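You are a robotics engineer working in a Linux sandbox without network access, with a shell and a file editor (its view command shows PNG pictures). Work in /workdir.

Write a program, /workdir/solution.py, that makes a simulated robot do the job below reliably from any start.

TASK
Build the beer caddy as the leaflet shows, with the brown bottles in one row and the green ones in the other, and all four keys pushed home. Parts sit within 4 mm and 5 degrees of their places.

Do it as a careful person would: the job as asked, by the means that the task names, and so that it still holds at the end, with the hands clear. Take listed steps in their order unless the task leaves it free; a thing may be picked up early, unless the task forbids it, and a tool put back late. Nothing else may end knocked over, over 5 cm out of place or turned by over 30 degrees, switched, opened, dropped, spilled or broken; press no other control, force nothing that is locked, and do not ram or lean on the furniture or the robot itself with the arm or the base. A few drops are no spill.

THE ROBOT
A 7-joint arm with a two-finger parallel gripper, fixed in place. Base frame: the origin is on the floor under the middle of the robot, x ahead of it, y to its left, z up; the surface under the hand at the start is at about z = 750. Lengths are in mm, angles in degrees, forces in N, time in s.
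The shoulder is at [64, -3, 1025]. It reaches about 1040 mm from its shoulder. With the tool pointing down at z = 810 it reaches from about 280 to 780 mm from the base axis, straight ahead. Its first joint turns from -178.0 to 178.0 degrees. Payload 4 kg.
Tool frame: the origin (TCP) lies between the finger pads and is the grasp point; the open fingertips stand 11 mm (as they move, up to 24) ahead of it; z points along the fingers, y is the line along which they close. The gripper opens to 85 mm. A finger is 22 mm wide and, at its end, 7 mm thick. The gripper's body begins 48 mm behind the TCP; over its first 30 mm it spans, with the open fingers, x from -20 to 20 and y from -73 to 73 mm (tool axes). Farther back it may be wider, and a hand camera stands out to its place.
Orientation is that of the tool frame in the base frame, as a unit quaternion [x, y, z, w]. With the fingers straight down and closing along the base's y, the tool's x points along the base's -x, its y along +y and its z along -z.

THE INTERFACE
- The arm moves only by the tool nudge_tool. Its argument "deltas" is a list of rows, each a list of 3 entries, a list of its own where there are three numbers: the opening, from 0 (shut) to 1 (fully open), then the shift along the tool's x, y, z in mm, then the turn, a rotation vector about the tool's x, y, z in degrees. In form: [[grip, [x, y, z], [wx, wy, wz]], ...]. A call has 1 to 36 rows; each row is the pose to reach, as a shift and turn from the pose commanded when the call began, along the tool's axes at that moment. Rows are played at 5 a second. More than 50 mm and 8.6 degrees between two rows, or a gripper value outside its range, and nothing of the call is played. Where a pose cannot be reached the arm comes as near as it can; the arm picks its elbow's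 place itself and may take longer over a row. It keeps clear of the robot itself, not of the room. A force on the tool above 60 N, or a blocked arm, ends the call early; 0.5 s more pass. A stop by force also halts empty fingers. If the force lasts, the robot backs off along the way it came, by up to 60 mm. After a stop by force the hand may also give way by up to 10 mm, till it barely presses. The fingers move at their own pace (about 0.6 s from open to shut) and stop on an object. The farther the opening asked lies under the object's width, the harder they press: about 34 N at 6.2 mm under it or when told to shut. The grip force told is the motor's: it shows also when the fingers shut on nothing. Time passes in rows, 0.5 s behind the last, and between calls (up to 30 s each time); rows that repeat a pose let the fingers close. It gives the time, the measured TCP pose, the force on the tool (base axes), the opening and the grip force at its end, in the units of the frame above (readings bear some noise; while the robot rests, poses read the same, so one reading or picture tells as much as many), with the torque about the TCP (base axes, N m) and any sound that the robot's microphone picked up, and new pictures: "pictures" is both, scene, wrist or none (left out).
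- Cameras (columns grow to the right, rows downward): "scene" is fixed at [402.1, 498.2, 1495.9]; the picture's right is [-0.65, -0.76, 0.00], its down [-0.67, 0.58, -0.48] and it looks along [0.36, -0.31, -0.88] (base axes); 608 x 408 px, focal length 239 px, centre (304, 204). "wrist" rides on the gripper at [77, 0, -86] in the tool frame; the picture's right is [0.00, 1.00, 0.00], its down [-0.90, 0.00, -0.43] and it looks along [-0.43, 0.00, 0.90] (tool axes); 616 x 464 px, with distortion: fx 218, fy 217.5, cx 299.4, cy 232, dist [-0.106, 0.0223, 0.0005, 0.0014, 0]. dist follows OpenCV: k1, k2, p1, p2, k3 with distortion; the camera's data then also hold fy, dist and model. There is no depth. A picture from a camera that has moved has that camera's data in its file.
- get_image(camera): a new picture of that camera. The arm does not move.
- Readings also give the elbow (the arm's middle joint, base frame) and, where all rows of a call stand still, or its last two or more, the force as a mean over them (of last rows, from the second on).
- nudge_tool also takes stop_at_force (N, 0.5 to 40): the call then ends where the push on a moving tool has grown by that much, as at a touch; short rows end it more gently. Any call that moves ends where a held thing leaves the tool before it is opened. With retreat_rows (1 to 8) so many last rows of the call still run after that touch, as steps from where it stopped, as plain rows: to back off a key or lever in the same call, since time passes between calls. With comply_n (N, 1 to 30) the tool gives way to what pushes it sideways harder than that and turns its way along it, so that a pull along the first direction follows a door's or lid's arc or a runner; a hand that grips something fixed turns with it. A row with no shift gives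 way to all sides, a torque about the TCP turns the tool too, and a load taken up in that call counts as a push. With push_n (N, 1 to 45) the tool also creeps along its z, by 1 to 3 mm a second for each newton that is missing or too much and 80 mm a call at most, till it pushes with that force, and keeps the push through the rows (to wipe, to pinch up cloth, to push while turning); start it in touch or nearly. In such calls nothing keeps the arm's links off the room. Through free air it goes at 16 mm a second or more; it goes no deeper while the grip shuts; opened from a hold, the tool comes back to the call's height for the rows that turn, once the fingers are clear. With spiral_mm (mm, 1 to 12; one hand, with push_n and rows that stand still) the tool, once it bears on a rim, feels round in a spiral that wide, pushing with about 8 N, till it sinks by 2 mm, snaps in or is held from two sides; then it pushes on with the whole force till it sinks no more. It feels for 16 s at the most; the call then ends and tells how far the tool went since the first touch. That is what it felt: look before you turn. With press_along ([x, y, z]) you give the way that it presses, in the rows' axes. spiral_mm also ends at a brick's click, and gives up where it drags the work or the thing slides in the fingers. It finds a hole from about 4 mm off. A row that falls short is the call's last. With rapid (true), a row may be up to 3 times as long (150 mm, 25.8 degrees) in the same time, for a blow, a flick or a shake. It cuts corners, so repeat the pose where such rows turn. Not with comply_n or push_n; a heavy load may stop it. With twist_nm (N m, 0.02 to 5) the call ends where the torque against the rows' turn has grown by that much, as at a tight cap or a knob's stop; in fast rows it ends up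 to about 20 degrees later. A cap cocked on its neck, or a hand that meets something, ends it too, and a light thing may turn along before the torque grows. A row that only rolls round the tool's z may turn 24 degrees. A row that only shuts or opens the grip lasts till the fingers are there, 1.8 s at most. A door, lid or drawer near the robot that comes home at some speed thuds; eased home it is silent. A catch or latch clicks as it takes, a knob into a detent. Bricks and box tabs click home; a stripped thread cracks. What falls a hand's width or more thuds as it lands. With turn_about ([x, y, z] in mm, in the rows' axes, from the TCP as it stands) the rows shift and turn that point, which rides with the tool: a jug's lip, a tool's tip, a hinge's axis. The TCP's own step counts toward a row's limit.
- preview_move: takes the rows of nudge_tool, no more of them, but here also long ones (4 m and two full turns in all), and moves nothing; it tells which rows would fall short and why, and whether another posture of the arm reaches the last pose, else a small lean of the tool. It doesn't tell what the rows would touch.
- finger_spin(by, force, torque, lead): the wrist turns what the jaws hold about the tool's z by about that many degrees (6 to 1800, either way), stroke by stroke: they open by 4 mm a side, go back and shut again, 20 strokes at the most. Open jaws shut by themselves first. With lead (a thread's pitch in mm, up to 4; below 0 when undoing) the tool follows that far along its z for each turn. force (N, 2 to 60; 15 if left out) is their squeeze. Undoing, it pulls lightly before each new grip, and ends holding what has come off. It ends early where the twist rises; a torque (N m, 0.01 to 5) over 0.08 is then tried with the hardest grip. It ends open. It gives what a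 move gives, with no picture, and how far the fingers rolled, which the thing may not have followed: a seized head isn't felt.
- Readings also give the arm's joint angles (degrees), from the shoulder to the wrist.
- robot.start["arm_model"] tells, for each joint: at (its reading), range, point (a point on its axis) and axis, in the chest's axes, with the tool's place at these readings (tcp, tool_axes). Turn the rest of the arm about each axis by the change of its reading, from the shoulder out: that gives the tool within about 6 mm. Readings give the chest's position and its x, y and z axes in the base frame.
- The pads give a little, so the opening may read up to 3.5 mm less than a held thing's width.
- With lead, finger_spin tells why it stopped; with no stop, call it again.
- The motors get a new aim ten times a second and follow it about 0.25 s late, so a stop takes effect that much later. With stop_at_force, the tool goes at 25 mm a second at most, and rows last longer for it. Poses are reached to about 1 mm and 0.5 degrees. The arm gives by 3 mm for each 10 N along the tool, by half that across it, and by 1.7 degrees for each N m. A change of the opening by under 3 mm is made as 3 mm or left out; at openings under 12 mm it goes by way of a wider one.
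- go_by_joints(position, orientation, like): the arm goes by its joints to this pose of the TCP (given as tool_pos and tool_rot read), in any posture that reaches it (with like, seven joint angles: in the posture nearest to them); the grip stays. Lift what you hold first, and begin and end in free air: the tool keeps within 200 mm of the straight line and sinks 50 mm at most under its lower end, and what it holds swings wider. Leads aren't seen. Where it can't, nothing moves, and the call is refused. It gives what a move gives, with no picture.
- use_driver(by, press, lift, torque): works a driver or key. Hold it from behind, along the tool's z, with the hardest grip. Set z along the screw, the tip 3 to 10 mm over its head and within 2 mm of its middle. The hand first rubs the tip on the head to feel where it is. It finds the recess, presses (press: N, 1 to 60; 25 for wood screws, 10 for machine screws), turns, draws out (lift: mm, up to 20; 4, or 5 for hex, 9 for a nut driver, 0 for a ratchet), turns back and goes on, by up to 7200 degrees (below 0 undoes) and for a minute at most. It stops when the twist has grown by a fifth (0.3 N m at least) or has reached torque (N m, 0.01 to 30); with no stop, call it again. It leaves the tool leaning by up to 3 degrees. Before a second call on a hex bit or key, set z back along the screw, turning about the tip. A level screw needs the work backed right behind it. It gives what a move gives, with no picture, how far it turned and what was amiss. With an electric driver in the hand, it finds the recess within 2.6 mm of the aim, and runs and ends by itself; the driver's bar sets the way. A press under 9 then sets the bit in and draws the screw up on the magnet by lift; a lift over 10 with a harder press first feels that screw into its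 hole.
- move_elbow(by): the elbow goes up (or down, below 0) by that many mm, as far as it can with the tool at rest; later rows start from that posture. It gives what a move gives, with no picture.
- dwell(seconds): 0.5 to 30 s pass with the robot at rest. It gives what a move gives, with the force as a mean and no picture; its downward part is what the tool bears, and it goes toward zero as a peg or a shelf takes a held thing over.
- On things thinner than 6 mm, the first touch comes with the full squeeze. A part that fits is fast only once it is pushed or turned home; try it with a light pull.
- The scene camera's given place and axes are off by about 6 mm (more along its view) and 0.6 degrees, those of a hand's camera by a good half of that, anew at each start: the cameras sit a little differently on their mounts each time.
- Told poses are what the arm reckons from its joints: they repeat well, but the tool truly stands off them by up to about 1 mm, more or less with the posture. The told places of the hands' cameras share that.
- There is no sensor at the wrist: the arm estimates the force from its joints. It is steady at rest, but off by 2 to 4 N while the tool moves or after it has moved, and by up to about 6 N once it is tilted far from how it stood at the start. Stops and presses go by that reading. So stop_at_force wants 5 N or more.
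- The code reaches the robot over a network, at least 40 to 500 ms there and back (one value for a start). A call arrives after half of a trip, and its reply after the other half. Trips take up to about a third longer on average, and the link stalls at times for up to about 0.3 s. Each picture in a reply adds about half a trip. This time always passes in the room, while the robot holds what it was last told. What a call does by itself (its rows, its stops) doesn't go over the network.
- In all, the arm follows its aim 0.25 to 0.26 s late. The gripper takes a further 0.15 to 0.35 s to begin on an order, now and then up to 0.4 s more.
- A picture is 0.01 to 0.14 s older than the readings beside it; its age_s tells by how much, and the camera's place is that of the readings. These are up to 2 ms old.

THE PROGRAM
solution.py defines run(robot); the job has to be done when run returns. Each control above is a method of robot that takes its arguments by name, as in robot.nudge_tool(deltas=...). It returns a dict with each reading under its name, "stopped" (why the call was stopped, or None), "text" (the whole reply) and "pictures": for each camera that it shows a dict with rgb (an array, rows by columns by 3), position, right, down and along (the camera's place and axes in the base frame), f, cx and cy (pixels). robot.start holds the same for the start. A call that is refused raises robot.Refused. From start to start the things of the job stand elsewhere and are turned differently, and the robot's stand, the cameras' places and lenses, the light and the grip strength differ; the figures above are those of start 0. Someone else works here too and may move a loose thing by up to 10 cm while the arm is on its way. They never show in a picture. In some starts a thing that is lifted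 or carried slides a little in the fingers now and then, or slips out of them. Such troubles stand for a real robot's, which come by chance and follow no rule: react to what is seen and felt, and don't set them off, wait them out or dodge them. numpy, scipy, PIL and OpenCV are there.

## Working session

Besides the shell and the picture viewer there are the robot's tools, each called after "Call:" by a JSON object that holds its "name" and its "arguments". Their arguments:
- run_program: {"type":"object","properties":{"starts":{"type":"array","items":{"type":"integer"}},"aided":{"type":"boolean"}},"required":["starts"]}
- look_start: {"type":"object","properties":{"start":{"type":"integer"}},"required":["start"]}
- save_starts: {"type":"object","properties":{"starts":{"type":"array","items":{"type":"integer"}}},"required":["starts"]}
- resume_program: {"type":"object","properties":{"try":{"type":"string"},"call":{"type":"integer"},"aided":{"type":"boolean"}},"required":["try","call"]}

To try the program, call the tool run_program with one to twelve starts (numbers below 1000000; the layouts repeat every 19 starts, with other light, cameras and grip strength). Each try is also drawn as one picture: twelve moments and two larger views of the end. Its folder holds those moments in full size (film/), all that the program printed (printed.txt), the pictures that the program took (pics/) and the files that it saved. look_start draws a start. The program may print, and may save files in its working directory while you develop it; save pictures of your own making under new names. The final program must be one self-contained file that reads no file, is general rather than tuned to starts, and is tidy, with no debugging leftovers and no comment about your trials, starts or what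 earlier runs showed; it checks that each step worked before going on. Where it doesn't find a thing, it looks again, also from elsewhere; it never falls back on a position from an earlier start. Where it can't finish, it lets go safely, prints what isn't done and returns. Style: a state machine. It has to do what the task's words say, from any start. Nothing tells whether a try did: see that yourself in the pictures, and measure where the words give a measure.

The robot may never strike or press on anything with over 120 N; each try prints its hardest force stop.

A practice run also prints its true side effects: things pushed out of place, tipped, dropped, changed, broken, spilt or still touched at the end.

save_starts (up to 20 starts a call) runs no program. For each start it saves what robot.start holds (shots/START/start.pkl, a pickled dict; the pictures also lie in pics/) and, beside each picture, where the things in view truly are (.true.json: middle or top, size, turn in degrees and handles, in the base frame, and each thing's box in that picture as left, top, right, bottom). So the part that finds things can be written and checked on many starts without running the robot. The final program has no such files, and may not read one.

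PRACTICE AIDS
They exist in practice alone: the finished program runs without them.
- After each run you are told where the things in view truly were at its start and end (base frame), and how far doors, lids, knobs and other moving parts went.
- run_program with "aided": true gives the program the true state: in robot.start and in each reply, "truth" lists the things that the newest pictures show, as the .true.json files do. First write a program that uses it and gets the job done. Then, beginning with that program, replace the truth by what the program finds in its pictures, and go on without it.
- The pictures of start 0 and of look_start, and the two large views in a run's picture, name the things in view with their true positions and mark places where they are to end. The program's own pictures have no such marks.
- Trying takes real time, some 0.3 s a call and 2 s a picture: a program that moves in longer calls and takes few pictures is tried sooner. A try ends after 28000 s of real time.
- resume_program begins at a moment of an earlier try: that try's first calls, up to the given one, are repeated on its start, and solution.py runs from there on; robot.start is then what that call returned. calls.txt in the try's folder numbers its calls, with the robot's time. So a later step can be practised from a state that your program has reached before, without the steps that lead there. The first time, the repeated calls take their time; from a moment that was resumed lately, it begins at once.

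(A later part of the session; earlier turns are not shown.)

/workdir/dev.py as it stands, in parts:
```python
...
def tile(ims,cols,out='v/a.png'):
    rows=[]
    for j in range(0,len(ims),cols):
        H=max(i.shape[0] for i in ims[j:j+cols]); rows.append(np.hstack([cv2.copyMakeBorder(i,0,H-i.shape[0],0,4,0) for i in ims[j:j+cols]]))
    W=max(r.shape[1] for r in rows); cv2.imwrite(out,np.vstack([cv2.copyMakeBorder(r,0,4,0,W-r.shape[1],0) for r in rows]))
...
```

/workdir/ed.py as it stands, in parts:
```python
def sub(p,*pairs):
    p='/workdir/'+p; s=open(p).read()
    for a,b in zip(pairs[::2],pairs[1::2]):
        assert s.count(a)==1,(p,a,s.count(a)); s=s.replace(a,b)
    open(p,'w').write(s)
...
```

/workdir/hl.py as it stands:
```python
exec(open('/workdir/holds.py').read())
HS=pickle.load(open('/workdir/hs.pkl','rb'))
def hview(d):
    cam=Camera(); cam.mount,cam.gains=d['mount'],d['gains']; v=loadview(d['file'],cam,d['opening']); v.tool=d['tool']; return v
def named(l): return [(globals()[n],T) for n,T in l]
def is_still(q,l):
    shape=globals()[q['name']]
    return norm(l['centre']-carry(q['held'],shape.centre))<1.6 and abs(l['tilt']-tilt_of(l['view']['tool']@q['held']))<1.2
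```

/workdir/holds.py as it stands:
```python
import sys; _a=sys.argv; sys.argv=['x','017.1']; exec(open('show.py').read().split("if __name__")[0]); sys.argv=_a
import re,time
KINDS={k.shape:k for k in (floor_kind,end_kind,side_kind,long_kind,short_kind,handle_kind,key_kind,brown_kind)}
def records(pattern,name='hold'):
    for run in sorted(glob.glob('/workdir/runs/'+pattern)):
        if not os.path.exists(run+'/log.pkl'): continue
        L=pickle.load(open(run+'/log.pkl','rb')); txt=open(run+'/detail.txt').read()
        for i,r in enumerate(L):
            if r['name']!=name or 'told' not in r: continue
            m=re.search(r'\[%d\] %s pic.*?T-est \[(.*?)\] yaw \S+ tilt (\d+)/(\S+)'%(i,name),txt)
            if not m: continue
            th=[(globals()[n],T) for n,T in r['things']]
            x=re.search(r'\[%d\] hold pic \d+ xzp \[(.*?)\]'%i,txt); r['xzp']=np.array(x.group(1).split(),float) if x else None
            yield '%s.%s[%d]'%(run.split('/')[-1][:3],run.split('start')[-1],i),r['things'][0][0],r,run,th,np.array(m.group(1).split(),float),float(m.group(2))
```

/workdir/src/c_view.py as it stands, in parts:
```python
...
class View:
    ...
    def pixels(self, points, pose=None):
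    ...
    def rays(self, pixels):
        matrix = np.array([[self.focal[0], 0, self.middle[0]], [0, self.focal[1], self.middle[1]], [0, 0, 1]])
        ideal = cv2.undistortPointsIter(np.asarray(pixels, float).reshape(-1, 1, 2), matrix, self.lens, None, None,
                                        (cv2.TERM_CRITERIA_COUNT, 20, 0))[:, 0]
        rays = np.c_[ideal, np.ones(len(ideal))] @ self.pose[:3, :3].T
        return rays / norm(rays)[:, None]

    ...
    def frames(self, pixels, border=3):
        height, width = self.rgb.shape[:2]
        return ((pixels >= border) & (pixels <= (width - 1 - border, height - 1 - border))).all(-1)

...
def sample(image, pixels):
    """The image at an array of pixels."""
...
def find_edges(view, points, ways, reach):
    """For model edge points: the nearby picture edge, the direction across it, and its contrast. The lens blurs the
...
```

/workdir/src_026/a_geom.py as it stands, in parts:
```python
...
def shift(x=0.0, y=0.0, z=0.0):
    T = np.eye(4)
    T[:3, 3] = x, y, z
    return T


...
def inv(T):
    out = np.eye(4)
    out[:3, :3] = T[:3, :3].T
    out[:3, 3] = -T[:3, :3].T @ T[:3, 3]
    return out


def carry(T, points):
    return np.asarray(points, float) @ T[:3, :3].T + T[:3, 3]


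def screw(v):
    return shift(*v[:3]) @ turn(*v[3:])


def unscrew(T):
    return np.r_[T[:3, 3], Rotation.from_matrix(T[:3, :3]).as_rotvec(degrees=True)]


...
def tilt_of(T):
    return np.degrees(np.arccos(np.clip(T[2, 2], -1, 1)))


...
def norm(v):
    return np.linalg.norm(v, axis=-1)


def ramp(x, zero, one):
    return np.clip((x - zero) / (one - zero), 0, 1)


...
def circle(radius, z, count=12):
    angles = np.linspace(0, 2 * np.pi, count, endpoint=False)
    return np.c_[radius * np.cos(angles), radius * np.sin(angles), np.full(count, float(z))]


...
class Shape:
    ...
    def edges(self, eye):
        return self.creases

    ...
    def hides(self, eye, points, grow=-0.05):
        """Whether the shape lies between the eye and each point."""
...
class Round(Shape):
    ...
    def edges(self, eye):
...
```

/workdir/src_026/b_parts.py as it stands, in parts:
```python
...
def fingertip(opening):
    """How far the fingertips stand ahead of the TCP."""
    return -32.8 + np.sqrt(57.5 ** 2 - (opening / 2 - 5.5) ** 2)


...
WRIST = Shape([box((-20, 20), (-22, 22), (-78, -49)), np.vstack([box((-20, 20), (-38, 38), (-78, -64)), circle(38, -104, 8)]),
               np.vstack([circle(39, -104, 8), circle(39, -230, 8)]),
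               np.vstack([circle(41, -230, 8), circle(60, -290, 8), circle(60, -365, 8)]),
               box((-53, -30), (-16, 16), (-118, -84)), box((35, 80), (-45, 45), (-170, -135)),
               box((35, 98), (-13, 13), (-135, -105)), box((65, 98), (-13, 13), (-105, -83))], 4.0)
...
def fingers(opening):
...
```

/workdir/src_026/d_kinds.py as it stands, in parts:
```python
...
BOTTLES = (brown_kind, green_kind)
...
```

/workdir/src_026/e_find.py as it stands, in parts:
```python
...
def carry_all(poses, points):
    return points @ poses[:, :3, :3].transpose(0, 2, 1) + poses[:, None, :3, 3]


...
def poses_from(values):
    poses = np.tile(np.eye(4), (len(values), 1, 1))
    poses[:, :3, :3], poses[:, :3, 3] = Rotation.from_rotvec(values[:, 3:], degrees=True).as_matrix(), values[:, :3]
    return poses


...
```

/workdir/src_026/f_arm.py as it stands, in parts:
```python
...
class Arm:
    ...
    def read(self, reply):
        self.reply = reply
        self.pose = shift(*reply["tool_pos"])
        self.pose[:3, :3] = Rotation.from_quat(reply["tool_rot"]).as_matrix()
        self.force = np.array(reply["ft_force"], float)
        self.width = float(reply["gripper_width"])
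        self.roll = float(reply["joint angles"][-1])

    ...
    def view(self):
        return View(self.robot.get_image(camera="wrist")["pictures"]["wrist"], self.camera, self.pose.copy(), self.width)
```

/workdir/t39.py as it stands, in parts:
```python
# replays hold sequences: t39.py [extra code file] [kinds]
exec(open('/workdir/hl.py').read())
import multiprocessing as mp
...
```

```bash
cd /workdir && cat dbg.py; cat ed.py; cat dev.py | head -80
```

```text
# ================= dev only
import pickle as _pk, time as _time, os as _os, traceback as _tb, io as _io
np.set_printoptions(precision=1, suppress=True, linewidth=200)
RESUME = None
STOP = None
_G = globals()
_LOG = []
def _registry():
    reg = {}
    for n, v in list(_G.items()):
        if isinstance(v, (Shape, Kind)) or (isinstance(v, type) and v.__module__ == Job.__module__): reg[n] = v
        if isinstance(v, Kind):
            for i, g in enumerate(v.grasps): reg['%s#%d' % (n, i)] = g
    return reg
_REG = _registry(); _IDS = {id(v): n for n, v in _REG.items()}
class _P(_pk.Pickler):
    def persistent_id(self, o):
        if isinstance(o, _Robot): return 'robot'
        if isinstance(o, View): return 'none'
        return _IDS.get(id(o))
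class _U(_pk.Unpickler):
    def persistent_load(self, n): return _R[0] if n == 'robot' else None if n == 'none' else _REG[n]
_R = [None]; _J = [None]; _SEEN = set()
class _Robot:
    def __init__(s, r, n=0): s.r, s.n, s.start, s.Refused, s.truth, s.t = r, n, r.start, r.Refused, None, 0
    def __getattr__(s, name):
        f = getattr(s.r, name)
        def call(**k):
            out = f(**k); s.n += 1; s.t = out.get('time', s.t)
            if 'truth' in out and name == 'get_image': s.truth = out['truth']
            if name == 'move_elbow': _F.write('   #%d rows elbow %.0f p %s q %s\n' % (s.n, k['by'], np.array(out['tool_pos']), np.round(out['joint angles']).astype(int)))
            if name == 'nudge_tool':
                extra = {a: b for a, b in out.items() if not a.startswith('joints allow') and a not in ('stops so far', 'mean force', 'stopped', 'text', 'time', 'tool_pos', 'tool_rot', 'ft_force', 'ft_torque', 'gripper_width', 'finger_force', 'joint angles', 'elbow', 'chest position', 'chest axes', 'pictures', 'truth')}
                _F.write('   #%d rows %d sf %s p %s F %s w %.1f q %s\n' % (s.n, len(k['deltas']), k.get('stop_at_force'), np.array(out['tool_pos']), np.array(out['ft_force']), out['gripper_width'], np.round(out['joint angles']).astype(int)))
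                if out['stopped'] or extra: _say('   #%d STOP' % s.n, (out['stopped'] or '')[:60], {a: b for a, b in extra.items() if a not in (out['stopped'] or '')} or '', np.array(out['ft_force']))
            return out
        return call
_F = open('detail.txt', 'w', buffering=1)
def _say(*a):
    _F.write(' '.join(map(str, a)) + '\n')
def _truth(kind, pose):
    tr = _R[0].truth
    if not tr: return ''
    tr = tr['things'] if isinstance(tr, dict) else tr
    c = carry(pose, kind.shape.centre); word = {'brown bottle': 'amber', 'green bottle': 'bottle'}.get(kind.name, kind.name)
    m = [t for t in tr if word in t['name'] and 'centre' in t]
    if not m: return 'T?'
    t = min(m, key=lambda t: norm(t['centre'] - c))
    if kind in BOTTLES and norm(t['centre'] - c) > 45: return 'T?'
    return 'T-est %s yaw %s tilt %s/%.1f' % ((t['centre'] - c) @ pose[:3, :3], '-' if kind in BOTTLES else '%.1f' % wrap(t['yaw'] - yaw_of(pose), 90), t['tilt'], tilt_of(pose))
_view0 = Arm.view
def _view(self):
    v = _view0(self); v.n = _R[0].n; job = _J[0]; tr = _R[0].truth
    if tr and job and job.world.site is not None:
        mine = [carry(v.tool @ job.held if job.held is not None and t is job.transfer.thing else t.pose, t.shape.centre) for t in job.world.things]
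        for t in (tr['things'] if isinstance(tr, dict) else tr):
            if 'centre' in t and any(k in t['name'] for k in ('caddy', 'divider', 'key', 'ale bottle')) and norm(np.array(mine) - t['centre']).min() > 4 and (t['name'], tuple(t['centre'])) not in _SEEN:
                _SEEN.add((t['name'], tuple(t['centre']))); _say('   UNEXPECTED', t['name'], t['centre'], 'yaw', t['yaw'], 'tilt', t['tilt'], 'off %.0f' % norm(np.array(mine) - t['centre']).min())
    return v
Arm.view = _view
def _rec(name, views, things):
    _LOG.append(dict(name=name, views=[(v.n, v.tool, v.opening) for v in views], told=[v.told[:3,3] for v in views], mount=views[0].camera.mount, gains=views[0].camera.gains, things=[(_IDS[id(s)], T) for s, T in things]))
    return '[%d] %s pic %s' % (len(_LOG) - 1, name, views[-1].n)
def _wrap(name, report):
    f = _G[name]
    def g(*a, **k):
        t = _time.process_time(); r = f(*a, **k)
        try: _say('  ', report(r, *a, **k), '(%.1fs)' % (_time.process_time() - t))
        except Exception: _say(_tb.format_exc())
        return r
    _G[name] = g
_wrap('refit', lambda f, views, w, th: '%s %s d %s sh %.2f n %d %s' % (_rec('refit', views, [(th.shape, f.pose)] + w.bodies([th])), th.kind.name, f.values, f.share, f.count, _truth(th.kind, f.pose)))
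_wrap('fit_hold', lambda f, v, w, th, held, *a: '%s xzp %s cad %s sh %.2f n %d sup %.2f %s | %s' % (_rec('hold', [v], [(th.shape, v.tool @ f.held)] + [(t.shape, f.caddy @ swayed(t.seat, f.sway)) for t in w.built() if t is not th]), f.values[[0, 2, 4]], f.values[6:11], f.share, f.count, f.support, _truth(th.kind, v.tool @ f.held), _truth(floor_kind, f.caddy).split(' yaw')[0]))
def _slide(f, v, s, kind, held, width):
    job = _J[0]; P = v.tool @ (np.eye(4) if f.change is None else f.change) @ job.held
    out = _rec('slide', [v], [(kind.shape, P)]); _LOG[-1].update(points=s.points, ways=s.ways, held=job.held, width=width)
    return '%s %s sh %.2f n %d %s' % (out, 'still' if f.change is None else 'SLID %s' % unscrew(f.change)[[0, 2, 4]], f.share, len(s.points), _truth(kind, P))
_wrap('fit_slide', _slide)
_wrap('find_panel', lambda r, ch, w, th: '%s %s' % (_rec('panel', ch.views, [(th.shape, th.pose if r is None else r)] + w.bodies([th])), None if r is None else (carry(r, th.shape.centre), _truth(th.kind, r))))
_S0 = Sighting.__init__
def _S1(self, v, shape, held, others):
    _S0(self, v, shape, held, others); _rec('sight', [v], [(shape, v.tool @ held)] + others)
Sighting.__init__ = _S1
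def _seat(f, w, th):
    seat = swayed(th.seat, w.sway if th.kind is handle_kind else f.sway); pv = shift(*carry(seat, th.shape.centre)); return f.caddy @ pv @ screw(f.values[:6]) @ inv(pv) @ seat
_wrap('fit_seat', lambda f, views, w, th, *a: '%s d %s cad %s sh %.2f n %d err %.2f %s' % (_rec('seat', views, [(th.shape, _seat(f, w, th))] + [(t.shape, f.caddy @ swayed(t.seat, f.sway)) for t in w.built() if t is not th]), f.values[:6], f.values[6:11], f.share, f.count, f.error, _truth(th.kind, _seat(f, w, th))))
_wrap('fit_key', lambda r, views, w, head: '%s score %.2f at %s z %s %s' % (_rec('key', views, [(KEY, r[1])]), r[0], carry(r[1], KEY.centre), np.round(r[1][2, :3] * 100), _truth(key_kind, r[1])))
_wrap('calibrate', lambda r, views, *a: 'mount %s %s' % (np.round(unscrew(views[0].camera.mount), 2).tolist(), None if r is None else (r[:2, 3], round(yaw_of(r), 2), _truth(floor_kind, r))))
_wrap('choose_site', lambda r, *a: 'site %s' % (None if r is None else (r[:2, 3], round(yaw_of(r))),))
_wrap('plan_transfer', lambda r, *a: 'plan %s' % (None if r is None else '%s: %s at %s tilt %d g%d -> %s' % (r.step.title, r.thing.kind.name, r.thing.middle, tilt_of(r.thing.pose), r.thing.kind.grasps.index(r.grasp), r.step.way[-1][:3, 3])))
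_wrap('take_stock', lambda r, ch, w: '%s %s' % (_rec('stock', ch.views, w.bodies()), ['%s %d,%d t%d' % (t.kind.name[:5], *t.middle[:2], tilt_of(t.pose)) for t in w.loose()]))
_touch0 = Job.touch
def _touch(self, *a, **k):
    r = _touch0(self, *a, **k); _say('   touch beyond %.1f' % r); return r
Job.touch = _touch
def _save(job, name):
    _os.makedirs('st', exist_ok=True)
    reply = job.arm.reply; job.arm.reply = None
    with open('st/%d_%s.pkl' % (_R[0].n, name), 'wb') as f: _P(f).dump((job, name, _R[0].n))
    job.arm.reply = reply
def _state(name):
    f = getattr(Job, name)
    def g(self, *a):
        _J[0] = self
        _say('%s  call %d t %.0f real %.0f job %d' % (name.upper(), _R[0].n, _R[0].t, _time.time() - _T0, self.done))
        if name in ('plan', 'carry', 'align', 'insert', 'recover', 'pick', 'finish', 'check'): _save(self, name)
        if STOP is not None and name == 'plan' and self.done >= STOP: return None
        try: return f(self, *a)
        except Trouble as e: _say('TROUBLE', e); raise
    g.__name__ = name; setattr(Job, name, g)
for _n in 'rise survey calibrate plan inspect pick carry approach align insert release verify straighten press recover check finish let_go'.split():
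    if hasattr(Job, _n): _state(_n)
def run(robot):
    global _T0
    _T0 = _time.time(); _R[0] = _Robot(robot)
    try:
        if RESUME:
            job, name, _R[0].n = _U(_io.BytesIO(__import__('base64').b64decode(RESUME))).load(); job.arm.read(robot.start)
            fresh = Job.__new__(Job); a0 = Arm.__init__; Arm.__init__ = lambda s, r: None; fresh.__init__(None); Arm.__init__ = a0
            for k, v in fresh.__dict__.items(): job.__dict__.setdefault(k, v)
            if name == 'plan' and job.done < 16: job.jobs = fresh.jobs
            for k, v in World().__dict__.items(): job.world.__dict__.setdefault(k, v)
            job.run(getattr(job, name))
        else:
            job = Job(_R[0]); job.run(job.rise)
        print('END job', job.done, 'calls', _R[0].n, 't %.0f real %.0f' % (_R[0].t, _time.time() - _T0))
    except Exception:
        print(_tb.format_exc()[-900:])
    finally:
        _pk.dump(_LOG, open('log.pkl', 'wb'))
def sub(p,*pairs):
    p='/workdir/'+p; s=open(p).read()
    for a,b in zip(pairs[::2],pairs[1::2]):
        assert s.count(a)==1,(p,a,s.count(a)); s=s.replace(a,b)
    open(p,'w').write(s)
def between(p,a,b,new):
    p='/workdir/'+p; s=open(p).read(); assert s.count(a)==1,(a,s.count(a)); i=s.index(a); j=s.index(b,i+1) if b else len(s)
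    open(p,'w').write(s[:i]+new+s[j:])
import glob,json,pickle,os,sys
exec(''.join(open(f).read() for f in sorted(glob.glob('/workdir/src/*.py'))))
NOMINAL=shift(77,0,-86); NOMINAL[:3,:3]=np.array([[0,1,0],[-0.9027,0,-0.4303],[-0.4303,0,0.9027]]).T
def loadview(path,mount,opening=85.):
    d=json.load(open(path+'.json')); d['rgb']=cv2.imread(path+'.png')[...,::-1]
    if not isinstance(mount,Camera): c=Camera(); c.mount=mount; mount=c
    v=View(d,mount,None,opening); v.tool=v.told@inv(NOMINAL)
    return v
def overlay(v,things,s=3,crop=None,others=(),pad=25):
    im=cv2.resize(v.rgb[...,::-1].astype('u1'),None,fx=s,fy=s,interpolation=cv2.INTER_CUBIC); al=[]
    for sh,T in things:
        P=carry(T,sh.edges(carry(inv(T),v.eye))[0]); ok=v.sees(P,list(things)+list(others))
        for u in v.pixels(P[ok]):
            c=((u+.5)*s-.5); al.append(c); cv2.circle(im,(int(c[0]*16),int(c[1]*16)),12,(255,0,255),-1,cv2.LINE_AA,4)
    if crop is None and al:
        al=np.array(al); l,t=np.maximum(al.min(0)-pad*s,0).astype(int); r,b=(al.max(0)+pad*s).astype(int); return im[t:b,l:r]
    if crop is None: return im
    l,t,r,b=[int(c*s) for c in crop]; return im[t:b,l:r]
def tile(ims,cols,out='v/a.png'):
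    rows=[]
    for j in range(0,len(ims),cols):
        H=max(i.shape[0] for i in ims[j:j+cols]); rows.append(np.hstack([cv2.copyMakeBorder(i,0,H-i.shape[0],0,4,0) for i in ims[j:j+cols]]))
    W=max(r.shape[1] for r in rows); cv2.imwrite(out,np.vstack([cv2.copyMakeBorder(r,0,4,0,W-r.shape[1],0) for r in rows]))
def rectv(v,T,xr,yr,s=4,grid=10,lab=20,axes=(0,1),gamma=1):
    xs=np.arange(xr[0],xr[1],1/s); ys=np.arange(yr[1],yr[0],-1/s); X,Y=np.meshgrid(xs,ys)
    P=T[:3,3]+X[...,None]*T[:3,axes[0]]+Y[...,None]*T[:3,axes[1]]; u=v.pixels(P).astype('f4')
    im=cv2.remap(v.rgb[...,::-1].astype('u1'),u[...,0],u[...,1],cv2.INTER_CUBIC); im=(255*(im/255.)**gamma).astype('u1')
    if grid:
        ov=im.copy()
        for g in range(int(np.ceil(xr[0]/grid))*grid,int(xr[1])+1,grid): a=int(round((g-xr[0])*s)); cv2.line(ov,(a,0),(a,len(ys)),(255,255,0),1)
        for g in range(int(np.ceil(yr[0]/grid))*grid,int(yr[1])+1,grid): a=int(round((yr[1]-g)*s)); cv2.line(ov,(0,a),(len(xs),a),(255,255,0),1)
        im=cv2.addWeighted(im,.7,ov,.3,0)
        for g in range(int(np.ceil(xr[0]/lab))*lab,int(xr[1])+1,lab): cv2.putText(im,str(g),(int((g-xr[0])*s)+1,12),0,.42,(255,0,255),1)
        for g in range(int(np.ceil(yr[0]/lab))*lab,int(yr[1])+1,lab): cv2.putText(im,str(g),(1,int((yr[1]-g)*s)-1),0,.42,(255,0,255),1)
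    return im
def edge_report(views,shape,T,others=(),reach=2.5,minn=6):
    """per straight edge: least-squares 3D offset of the picture edges"""
    groups={}
    for v in views:
        pts,ways=shape.edges(carry(inv(T),v.eye)); P=carry(T,pts); ok=v.sees(P,[(shape,T)]+list(others))
        if not ok.any(): continue
        tgt,ac,con=find_edges(v,P[ok],ways[ok]@T[:3,:3].T,reach)
        at=v.pixels(P[ok]); r=np.sum((tgt-at)*ac,1)
        J=np.array([np.sum((v.pixels(P[ok]+.1*T[:3,k])-at)*ac,1)/.1 for k in range(3)]).T
        for p,w,ri,j,c in zip(pts[ok],ways[ok],r,J,con):
            if c<8: continue
            w=w*np.sign(w[np.argmax(np.abs(w))]); key=tuple(np.round(np.r_[w,p-w*(p@w)],1)+0.); groups.setdefault(key,[]).append(np.r_[j,ri])
    for k,g in sorted(groups.items()):
        g=np.array(g)
        if len(g)<minn: continue
        w=np.ones(len(g))
        for _ in range(6):
            A=(g[:,:3].T*w)@g[:,:3]+np.eye(3)*.05; d=np.linalg.solve(A,g[:,:3].T@(w*g[:,3])); e=g[:,3]-g[:,:3]@d; w=1/(1+(e/.4)**2)
        sd=np.sqrt(np.diag(np.linalg.inv(A)))*.4
        print('dir',*[float(x) for x in k[:3]],'at',*[float(x) for x in k[3:]],'n',len(g),'off',' '.join('%5.2f'%x if s<.5 else '    -' for x,s in zip(d,sd)),'med %.2f'%np.median(np.abs(e)))
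np.set_printoptions(precision=2,suppress=True,linewidth=160)
def survey_paths(k): return [f[:-4] for f in sorted(glob.glob(f'/workdir/sv/{k}/*_wrist.png'))][1:]
def truth(k):
    out={}
    for f in glob.glob(f'/workdir/shots/{k}/pics/*.true.json'):
        for t in json.load(open(f))['things']:
            if not any(np.allclose(t['centre'],u['centre']) for u in out.get(t['name'],[])): out.setdefault(t['name'],[]).append(t)
    return out
def cal_views(k):
    c=pickle.load(open('/workdir/cal.pkl','rb'))[k]
    cam=Camera(); cam.mount=c['mount']; vs=[loadview(p,cam) for p in survey_paths(k)]; balance(vs)
    return c,vs
def gridded(im,xr,yr,s,grid=20):
    ov=im.copy(); H,W=im.shape[:2]
    for g in range(int(np.ceil(xr[0]/grid))*grid,int(xr[1])+1,grid): a=int(round((g-xr[0])*s)); cv2.line(ov,(a,0),(a,H),(255,255,0),1)
    for g in range(int(np.ceil(yr[0]/grid))*grid,int(yr[1])+1,grid): a=int(round((yr[1]-g)*s)); cv2.line(ov,(0,a),(W,a),(255,255,0),1)
    im=cv2.addWeighted(im,.8,ov,.2,0)
    for g in range(int(np.ceil(xr[0]/grid/2))*grid*2,int(xr[1])+1,grid*2): cv2.putText(im,str(g),(int((g-xr[0])*s)+1,12),0,.42,(255,0,255),1)
    for g in range(int(np.ceil(yr[0]/grid/2))*grid*2,int(yr[1])+1,grid*2): cv2.putText(im,str(g),(1,int((yr[1]-g)*s)-1),0,.42,(255,0,255),1)
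    return im
def load_world(k):
    o=pickle.load(open('/workdir/worlds.pkl','rb'))[k]; w=World(); w.rack,w.tray,w.leaflet=o['rack'],o['tray'],o['leaflet']
    w.floor=Thing(floor_kind,o['F']); w.floor.seat=np.eye(4)
    w.things=[w.floor,Thing(handle_kind,w.tray@HANDLE_REST)]+[Thing(kd,w.rack@T) for kd,T in RACK_SLOTS]+[Thing(kd,T) for kd,n in ((brown_kind,'B'),(green_kind,'G'),(key_kind,'K')) for T in o[n]]
    w.table=find_table(Chart(cal_views(k)[1])); return w
```

```bash
cd /workdir && cat > t40.py <<'E'
exec(open('/workdir/hl.py').read())
import collections
print(collections.Counter(q['name'] for q in HS))
ims=[]
for n in ['SIDE','LONG','SHORT','END','HANDLE','KEY','BOTTLE']:
    q=[q for q in HS if q['name']==n and q['tag'].startswith('026.20')][0]
    w=hview(q['later'][0]['view']); shape=globals()[n]
    im=cv2.resize(w.rgb[:,235:365,::-1].astype('u1'),None,fx=2,fy=2,interpolation=cv2.INTER_CUBIC)
    T=w.tool@q['held']; P,W=shape.edges(carry(inv(T),w.eye)); P=carry(T,P); W=W@T[:3,:3].T
    ok=~shape.hides(carry(inv(T),w.eye),carry(inv(T),P))
    hid=fingers(w.opening).hides(carry(inv(w.tool),w.eye),carry(inv(w.tool),P))|WRIST.hides(carry(inv(w.tool),w.eye),carry(inv(w.tool),P))
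    for u,cr,h in zip(w.pixels(P[ok]),np.abs(W[ok]@w.tool[:3,1])>.8,hid[ok]):
        if cr: cv2.circle(im,(int((u[0]-235+.5)*2),int((u[1]+.5)*2)),1,(255,255,0) if h else (255,0,255),-1)
    ims.append(im)
tile(ims,7)
E
python3 t40.py
```

```text
Counter({'KEY': 175, 'BOTTLE': 98, 'END': 68, 'SIDE': 63, 'HANDLE': 59, 'SHORT': 58, 'FLOOR': 35, 'LONG': 29})
```

View /workdir/v/a.png

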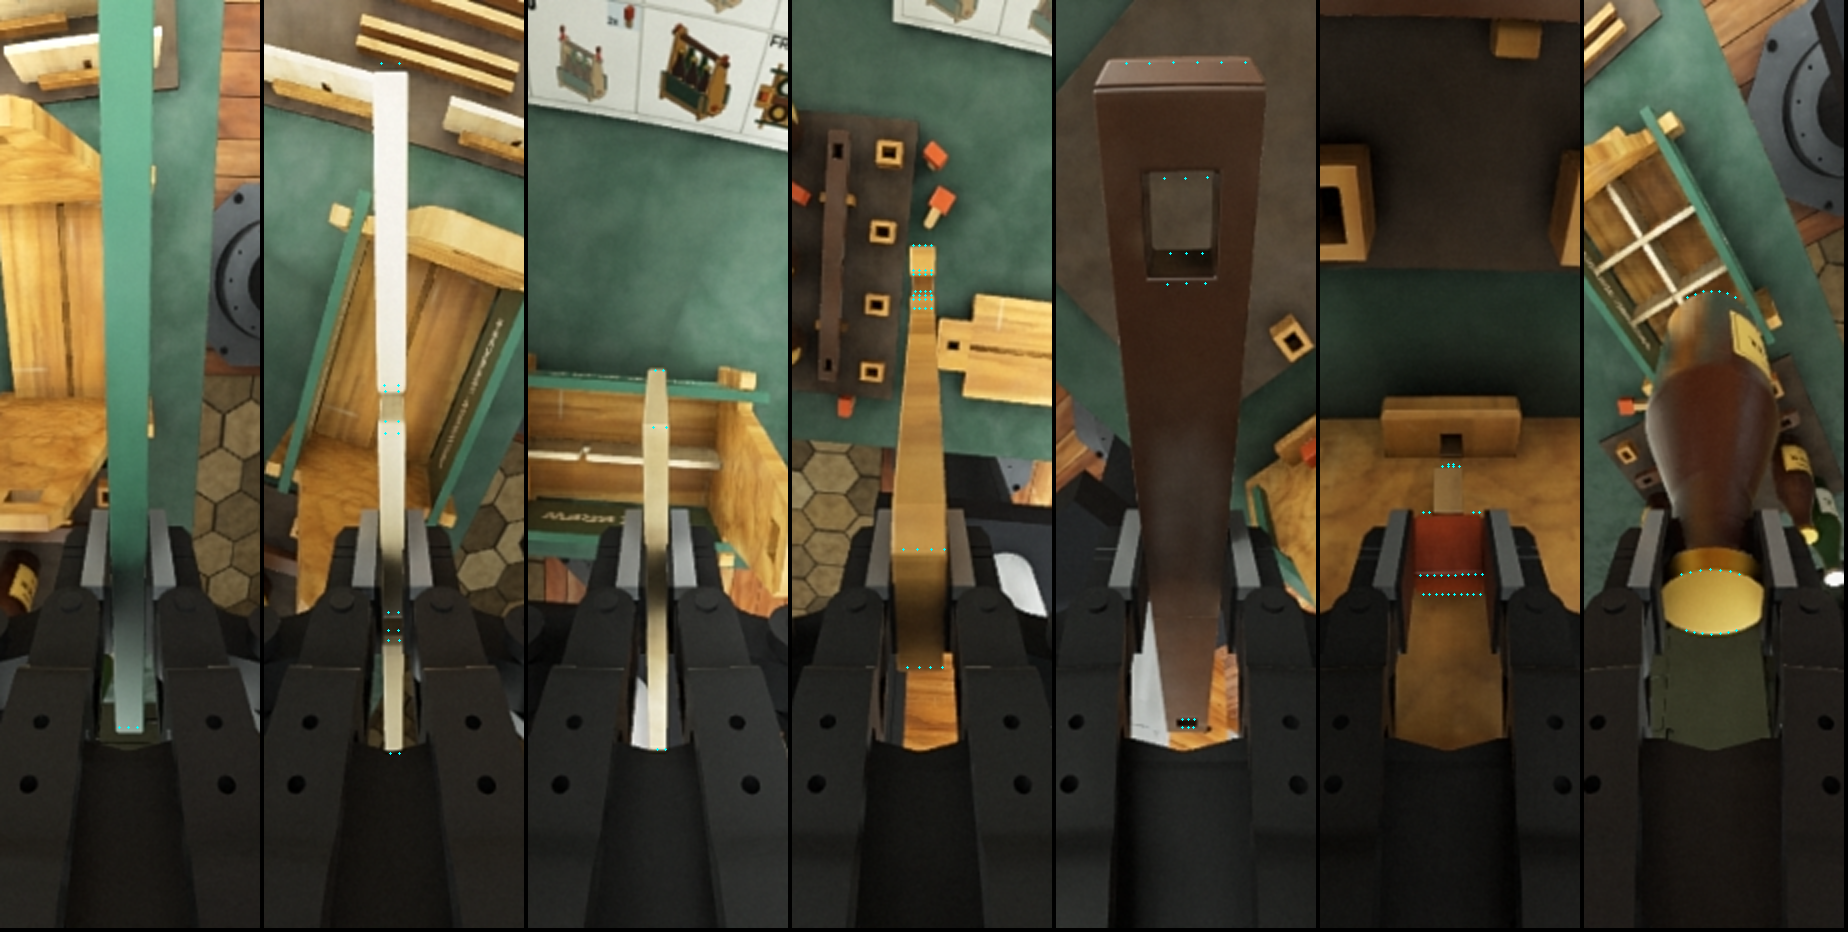

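```bash
cd /workdir && cat > sl1.py <<'E'
PAR=dict(sig=1.0,sigc=1.0,lo=3.,hi=12.,wc=3.,wl=0.03,weak=0.4,jump=3.,neutral=0.45,forget=0.5,sw=3.0,N=12000,aside=0.4,snap=1.5)
def edge_maps(view):
    """How near each spot is to a level edge, and to an upright one."""
    maps = []
    for image, sig in ((view.rgb, PAR['sigc']), (view.rgb.transpose(1, 0, 2), PAR['sig'])):
        fine = cv2.resize(cv2.blur(image, (3, 1)), None, fx=1, fy=3, interpolation=cv2.INTER_LINEAR)
        contrast, slope = (3 * norm(ndimage.gaussian_filter1d(levels, 1.9, axis=0, order=1)) for levels in (fine, fine ** 2.2))
        contrast *= np.clip(90 / (fine.mean(2) + 1), 1, max(1, 1.5 / view.grain))
        peaks = ramp(contrast, PAR['lo'], PAR['hi']) * (slope >= ndimage.maximum_filter1d(slope, 3, axis=0))
        maps.append(np.max([np.roll(peaks, k, 0) * np.exp(-0.5 * (k / 3 / sig) ** 2) for k in range(-8, 9)], 0).astype(np.float32))
    return maps

def on_maps(maps, pixels, level):
    return np.where(level, sample(maps[0], pixels * (1, 3) + (0, 1)), sample(maps[1], pixels[..., ::-1] * (1, 3) + (0, 1)))

class Sighting:
    def __init__(self, view, kind, held, width, others, downs):
        shape = kind.shape; self.width = width
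        eye = carry(inv(view.tool), view.eye); self.eye = eye * (1, 0, 1)
        points, ways = shape.edges(carry(inv(held), eye))
        points, ways = carry(held, points), ways @ held[:3, :3].T
        shown = ~shape.hides(carry(inv(held), self.eye), carry(inv(held), points)) & ~fingers(width + 1).hides(self.eye, points)
        points, ways = points[shown], ways[shown]
        along = view.pixels(carry(view.tool, points + ways)) - view.pixels(carry(view.tool, points))
        self.level = np.abs(along[:, 0]) > np.abs(along[:, 1])
        self.weights = shape.spacing * np.where(self.level, PAR['wc'] / width, PAR['wl'] * norm(along))
        self.points = points
        chance = np.random.default_rng(0)
        spread = np.array([0.8, 0.8, 0.8, 0.1, 0.4, 0.3])
        values = chance.standard_normal((3000, 6)) * spread
        maps = edge_maps(view)
        mean = np.zeros(6); sp = spread
        for _ in range(3):
            values = mean + sp * chance.standard_normal((1500, 6))
            sc = self.agreement(view, maps, poses_from(values)) - 0.5 * np.sum((values / spread) ** 2, 1)
            best = values[np.argsort(-sc)[:20]]
            mean, sp = best.mean(0), best.std(0)
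        self.offset = mean
        points = carry(view.tool @ screw(mean), points)
        pixels, _, contrast = find_edges(view, points, ways @ view.tool[:3, :3].T, PAR['snap'])
        clear = (contrast > 7) & self.shows(view, carry(inv(view.tool), points))
        points[clear] = (view.eye + view.rays(pixels) * norm(points - view.eye)[:, None])[clear]
        self.points = carry(inv(view.tool), points)
        self.weights = self.weights * np.where(clear | ~self.shows(view, self.points), 1, PAR['weak'])
        self.clear = clear
        n = PAR['N']
        slide = np.abs(chance.standard_normal(n)) * chance.choice((4, 10), n)
        a = [np.arctan2(d[0], d[2]) for d in downs]
        direction = chance.uniform(min(a), max(a), n) + chance.normal(0, 0.05, n)
        swivel = chance.standard_normal(n) * (chance.choice((2, 12), n) if kind in BOTTLES else PAR['sw'] * chance.choice((0.4, 1), n))
        values = np.c_[slide * np.sin(direction) + chance.normal(0, PAR['aside'], n), chance.normal(0, 0.15, n), slide * np.cos(direction) + chance.normal(0, PAR['aside'], n), np.zeros(n), swivel, np.zeros(n)]
        values[:100] = chance.standard_normal((100, 6)) * (0.2, 0.15, 0.2, 0.03, 0.1, 0.05)
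        self.values = values
        pads = shift(z=fingertip(width) - 11)
        self.changes = pads @ poses_from(values) @ inv(pads)
        self.belief = np.where(np.arange(n) < 100, 0.0, -PAR['jump'] - np.log(n / 100))
        self.prior = self.belief.copy()

    def shows(self, view, points):
        ray = points - self.eye
        return view.frames(view.pixels(carry(view.tool, points))) & (-ray[..., 0] < 1.64 * ray[..., 2])

    def agreement(self, view, maps, changes):
        points = carry_all(changes, self.points)
        found = on_maps(maps, view.pixels(carry(view.tool, points)), self.level)
        return np.where(self.shows(view, points), found - PAR['neutral'], 0) @ self.weights

    def follow(self, view):
        ag = self.agreement(view, edge_maps(view), self.changes)
        self.belief = self.prior + PAR['forget'] * (self.belief - self.prior) + ag
        w = np.exp(self.belief - self.belief.max()); w /= w.sum()
        self.p_still = w[:100].sum()
        best = self.values[w.argmax()]
        if self.p_still > 0.3:
            k = w[:100].argmax(); change = None
        else:
            k = w.argmax()
            near = w * (norm((self.values - best) / (1, 1, 1, 1, 1, 1)) < 2)
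            pads = shift(z=fingertip(self.width) - 11)
            change = pads @ screw(near @ self.values / near.sum()) @ inv(pads)
        self.share = PAR['neutral'] + ag[k] / self.weights[self.shows(view, carry(self.changes[k], self.points))].sum()
        self.gain = ag.max() - ag[:100].max()
        return change
E
cat > t41.py <<'E'
# replays hold sequences with the new estimator: t41.py file.py [KINDS] [par=val] [v]
exec(open('/workdir/hl.py').read())
import multiprocessing as mp
np.set_printoptions(precision=1,suppress=True)
cv2.setNumThreads(1)
for a in sys.argv[1:]:
    if a.endswith('.py'): exec(open(a).read())
    elif '=' in a: PAR[a.split('=')[0]]=eval(a.split('=')[1])
names=[a for a in sys.argv[1:] if a.isupper() and '=' not in a] or ['KEY','SIDE','SHORT','LONG','END','HANDLE','BOTTLE']
def usable(q):
    shape=globals()[q['name']]; out=[]
    for l in q['later'][:3]:
        if norm(l['centre']-carry(q['held'],shape.centre))>30 or abs(l['tilt']-tilt_of(l['view']['tool']@q['held']))>40: break
        out.append(l)
    return out
def start(q):
    shape=globals()[q['name']]; v=hview(q['view'])
    return Sighting(v,KINDS[shape],q['held'],q['width'],named(q['others']),[-v.tool[2,:3],-usable(q)[-1]['view']['tool'][2,:3]])
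def one(q):
    shape=globals()[q['name']]; out=[]
    if not usable(q): return out
    s=start(q)
    for l in usable(q):
        w=hview(l['view']); c=s.follow(w); held=q['held'] if c is None else c@q['held']
        e=w.tool[:3,:3]@(l['centre']-carry(held,shape.centre)); e0=w.tool[:3,:3]@(l['centre']-carry(q['held'],shape.centre))
        flat_=lambda e:(norm(e[:2]-w.tool[:2,1]*(e@w.tool[:3,1])),e[2])
        out.append((*flat_(e),l['tilt']-tilt_of(w.tool@held),*flat_(e0),l['tilt']-tilt_of(w.tool@q['held']),c is not None,s.share,s.gain,s.offset,None if c is None else unscrew(c)[[0,2,4]]))
    return out
if __name__=='__main__' and 'lib' not in globals():
  qs=[q for q in HS if q['name'] in names]
  t=time.time()
  with mp.Pool(2) as p: R=p.map(one,qs,4)
  pickle.dump([(q['tag'],q['name'],r) for q,r in zip(qs,R)],open('t41.pkl','wb'))
  bad=lambda a,b,c:a>2.6 or abs(b)>4 or abs(c)>2.8
  for n in names:
    rs=[(q,r) for q,r in zip(qs,R) if q['name']==n and r]
    B=[(q,r) for q,r in rs if bad(*r[-1][:3])]
    print(n,len(rs),'bad',len(B),'bad if ignored',sum(bad(*r[-1][3:6]) for q,r in rs),'flagged',sum(any(x[6] for x in r) for q,r in rs),'rms',np.sqrt(np.mean(np.array([r[-1][:3] for q,r in rs])**2,0)).round(2).tolist(),'low share',sum(r[-1][7]<.35 for q,r in rs))
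    if 'v' in sys.argv:
      for q,r in B: print('   ',q['tag'],np.array(r[-1][:3]),'true',np.array(r[-1][3:6]),[int(x[6]) for x in r],'sh %.2f gain %.1f'%r[-1][7:9],r[-1][10])
  print('%.0f s'%(time.time()-t))
E
export OMP_NUM_THREADS=1 OPENBLAS_NUM_THREADS=1; timeout 570 python3 t41.py sl1.py v KEY SHORT N=6000
```

```text
KEY 175 bad 6 bad if ignored 6 flagged 20 rms [1.13, 1.47, 0.82] low share 3
    019.22[7] [  3.5 -14.7  -5.1] true [  3.5 -14.7  -5.1] [0, 0, 0] sh 0.16 gain 2.1 None
    025.21[213] [ 3.3  0.8 -1.6] true [ 1.1 -2.8 -1.3] [0, 0, 1] sh 0.81 gain 4.4 [-2.5  5.2  0.3]
    025.27[144] [ 1.5  5.4 -0.6] true [ 0.3  0.9 -0.3] [0, 1, 1] sh 0.82 gain 6.5 [-3.6  2.8 -0.3]
    026.22[154] [ 2.4 -0.4  3. ] true [ 2.4 -0.4  3. ] [0, 0, 0] sh 0.45 gain 3.8 None
    026.22[262] [ 1.7 -4.2 -0.9] true [ 1.7 -4.2 -0.9] [0, 0, 0] sh 0.36 gain 3.7 None
    026.30[207] [ 2.7 -4.   2.7] true [ 2.7 -4.   2.7] [0, 0, 0] sh 0.51 gain 2.9 None
SHORT 58 bad 1 bad if ignored 2 flagged 1 rms [0.87, 1.29, 0.94] low share 0
    025.21[99] [ 2.5 -6.2 -5.5] true [ 2.5 -6.2 -5.5] [0, 0, 0] sh 0.54 gain 6.0 None
363 s
```

```bash
cd /workdir && python3 - <<'E'
exec(open('ed.py').read())
sub('sl1.py','for image, sig in ((view.rgb, PAR[\'sigc\']), (view.rgb.transpose(1, 0, 2), PAR[\'sig\'])):','strip = view.rgb[:390, 230:370]\n    for image, sig in ((strip, PAR[\'sigc\']), (strip.transpose(1, 0, 2), PAR[\'sig\'])):',
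'    return np.where(level, sample','    pixels = pixels - (230, 0)\n    return np.where(level, sample')
E
cat > sq2.py <<'E'
# sq2.py TAG[:n,n] ... : sighting view and later views with the estimate
lib=1
import sys; _A=sys.argv; sys.argv=[_A[0]]+[a for a in _A if a.endswith('.py')][1:]+[a for a in _A if '=' in a and a.split('=')[0] not in 's c pad'.split()]
exec(open('/workdir/t41.py').read()); sys.argv=_A
opt=dict(a.split('=') for a in sys.argv[1:] if '=' in a); ims=[]; S=int(opt.get('s',3))
def draw(w,s,c,lo,hi):
    im=cv2.resize(w.rgb[...,::-1].astype('u1'),None,fx=S,fy=S,interpolation=cv2.INTER_CUBIC); im=(255*(im/255.)**0.7).astype('u1')
    for cc,col in ((np.eye(4),(255,0,255)),(c,(255,255,0))):
        if cc is None: continue
        P=carry(cc,s.points)
        for u,ok,cl in zip(w.pixels(carry(w.tool,P)),s.shows(w,P),s.clear):
            if ok: p=(u+.5)*S-.5; cv2.circle(im,(int(p[0]*16),int(p[1]*16)),20 if cl else 6,col,-1,cv2.LINE_AA,4)
    return im[int(lo[1]*S):int(hi[1]*S),int(lo[0]*S):int(hi[0]*S)]
for a in [a for a in sys.argv[1:] if '[' in a]:
    tag,_,ns=a.partition(':'); q=[q for q in HS if q['tag']==tag][0]; s=start(q); v=hview(q['view'])
    P=v.pixels(carry(v.tool,s.points[s.shows(v,s.points)])); pad=int(opt.get('pad',22))
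    lo=np.clip(P.min(0)-(pad/2,pad),0,(600,450)); hi=np.clip(P.max(0)+(pad/2,pad),16,(616,464))
    ims.append(draw(v,s,None,lo,hi)); print(tag,'offset',s.offset)
    for n,l in enumerate(usable(q)):
        w=hview(l['view']); c=s.follow(w)
        print('  ',n,'still %.2f gain %.1f share %.2f'%(s.p_still,s.gain,s.share),None if c is None else unscrew(c)[[0,2,4]],'true centre move',(l['centre']-carry(q['held'],globals()[q['name']].centre))[[0,2]])
        if str(n) in (ns or str(len(usable(q))-1)).split(','): ims.append(draw(w,s,c,lo,hi))
tile(ims,int(opt.get('c',12)))
E
export OMP_NUM_THREADS=1; python3 sq2.py sl1.py '019.22[7]' '025.21[213]' '025.27[144]' '026.22[154]' '026.22[262]' '026.30[207]' c=8 s=4
```

```text
019.22[7] offset [-0.3 -0.8  0.3  0.   0.  -0. ]
   0 still 0.98 gain 0.3 share 0.52 None true centre move [-0.8  2.1]
   1 still 0.98 gain 0.2 share 0.52 None true centre move [-0.9  2.5]
   2 still 0.98 gain 2.7 share 0.16 None true centre move [ 3.2 14.7]
025.21[213] offset [ 0.6 -0.1  0.5  0.  -0.  -0. ]
   0 still 0.86 gain 3.8 share 0.54 None true centre move [-0.2  3.4]
   1 still 0.53 gain 4.3 share 0.50 None true centre move [-0.3  3.2]
   2 still 0.23 gain 4.4 share 0.46 [ 0.1  0.2 -0. ] true centre move [0.3 3. ]
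025.27[144] offset [-0.   0.1 -0.1  0.  -0.1  0. ]
   0 still 0.38 gain 5.6 share 0.38 None true centre move [ 0.8 -0.4]
   1 still 0.04 gain 5.1 share 0.84 [-3.   2.  -0.2] true centre move [ 0.2 -0.6]
   2 still 0.00 gain 6.3 share 0.81 [-3.1  1.9 -0.1] true centre move [ 0.8 -0.6]
026.22[154] offset [ 0.   0.   0.3 -0.  -0.  -0. ]
   0 still 0.72 gain 4.2 share 0.29 None true centre move [0.9 2.9]
   1 still 0.64 gain 3.0 share 0.48 None true centre move [-0.5  2.3]
   2 still 0.32 gain 3.8 share 0.45 None true centre move [-0.   2.4]
026.22[262] offset [ 0.   0.2  0.4 -0.  -0.   0. ]
   0 still 0.67 gain 5.4 share 0.28 None true centre move [2.8 3.6]
   1 still 0.65 gain 3.4 share 0.37 None true centre move [2.5 3.7]
   2 still 0.48 gain 3.6 share 0.36 None true centre move [2.8 3.5]
026.30[207] offset [-0.6  0.1 -0.2  0.   0.   0. ]
   0 still 0.98 gain 1.6 share 0.68 None true centre move [-4.3  2.6]
   1 still 0.98 gain 3.0 share 0.55 None true centre move [-4.5  2.5]
   2 still 0.94 gain 2.9 share 0.52 None true centre move [-4.5  1.7]
```

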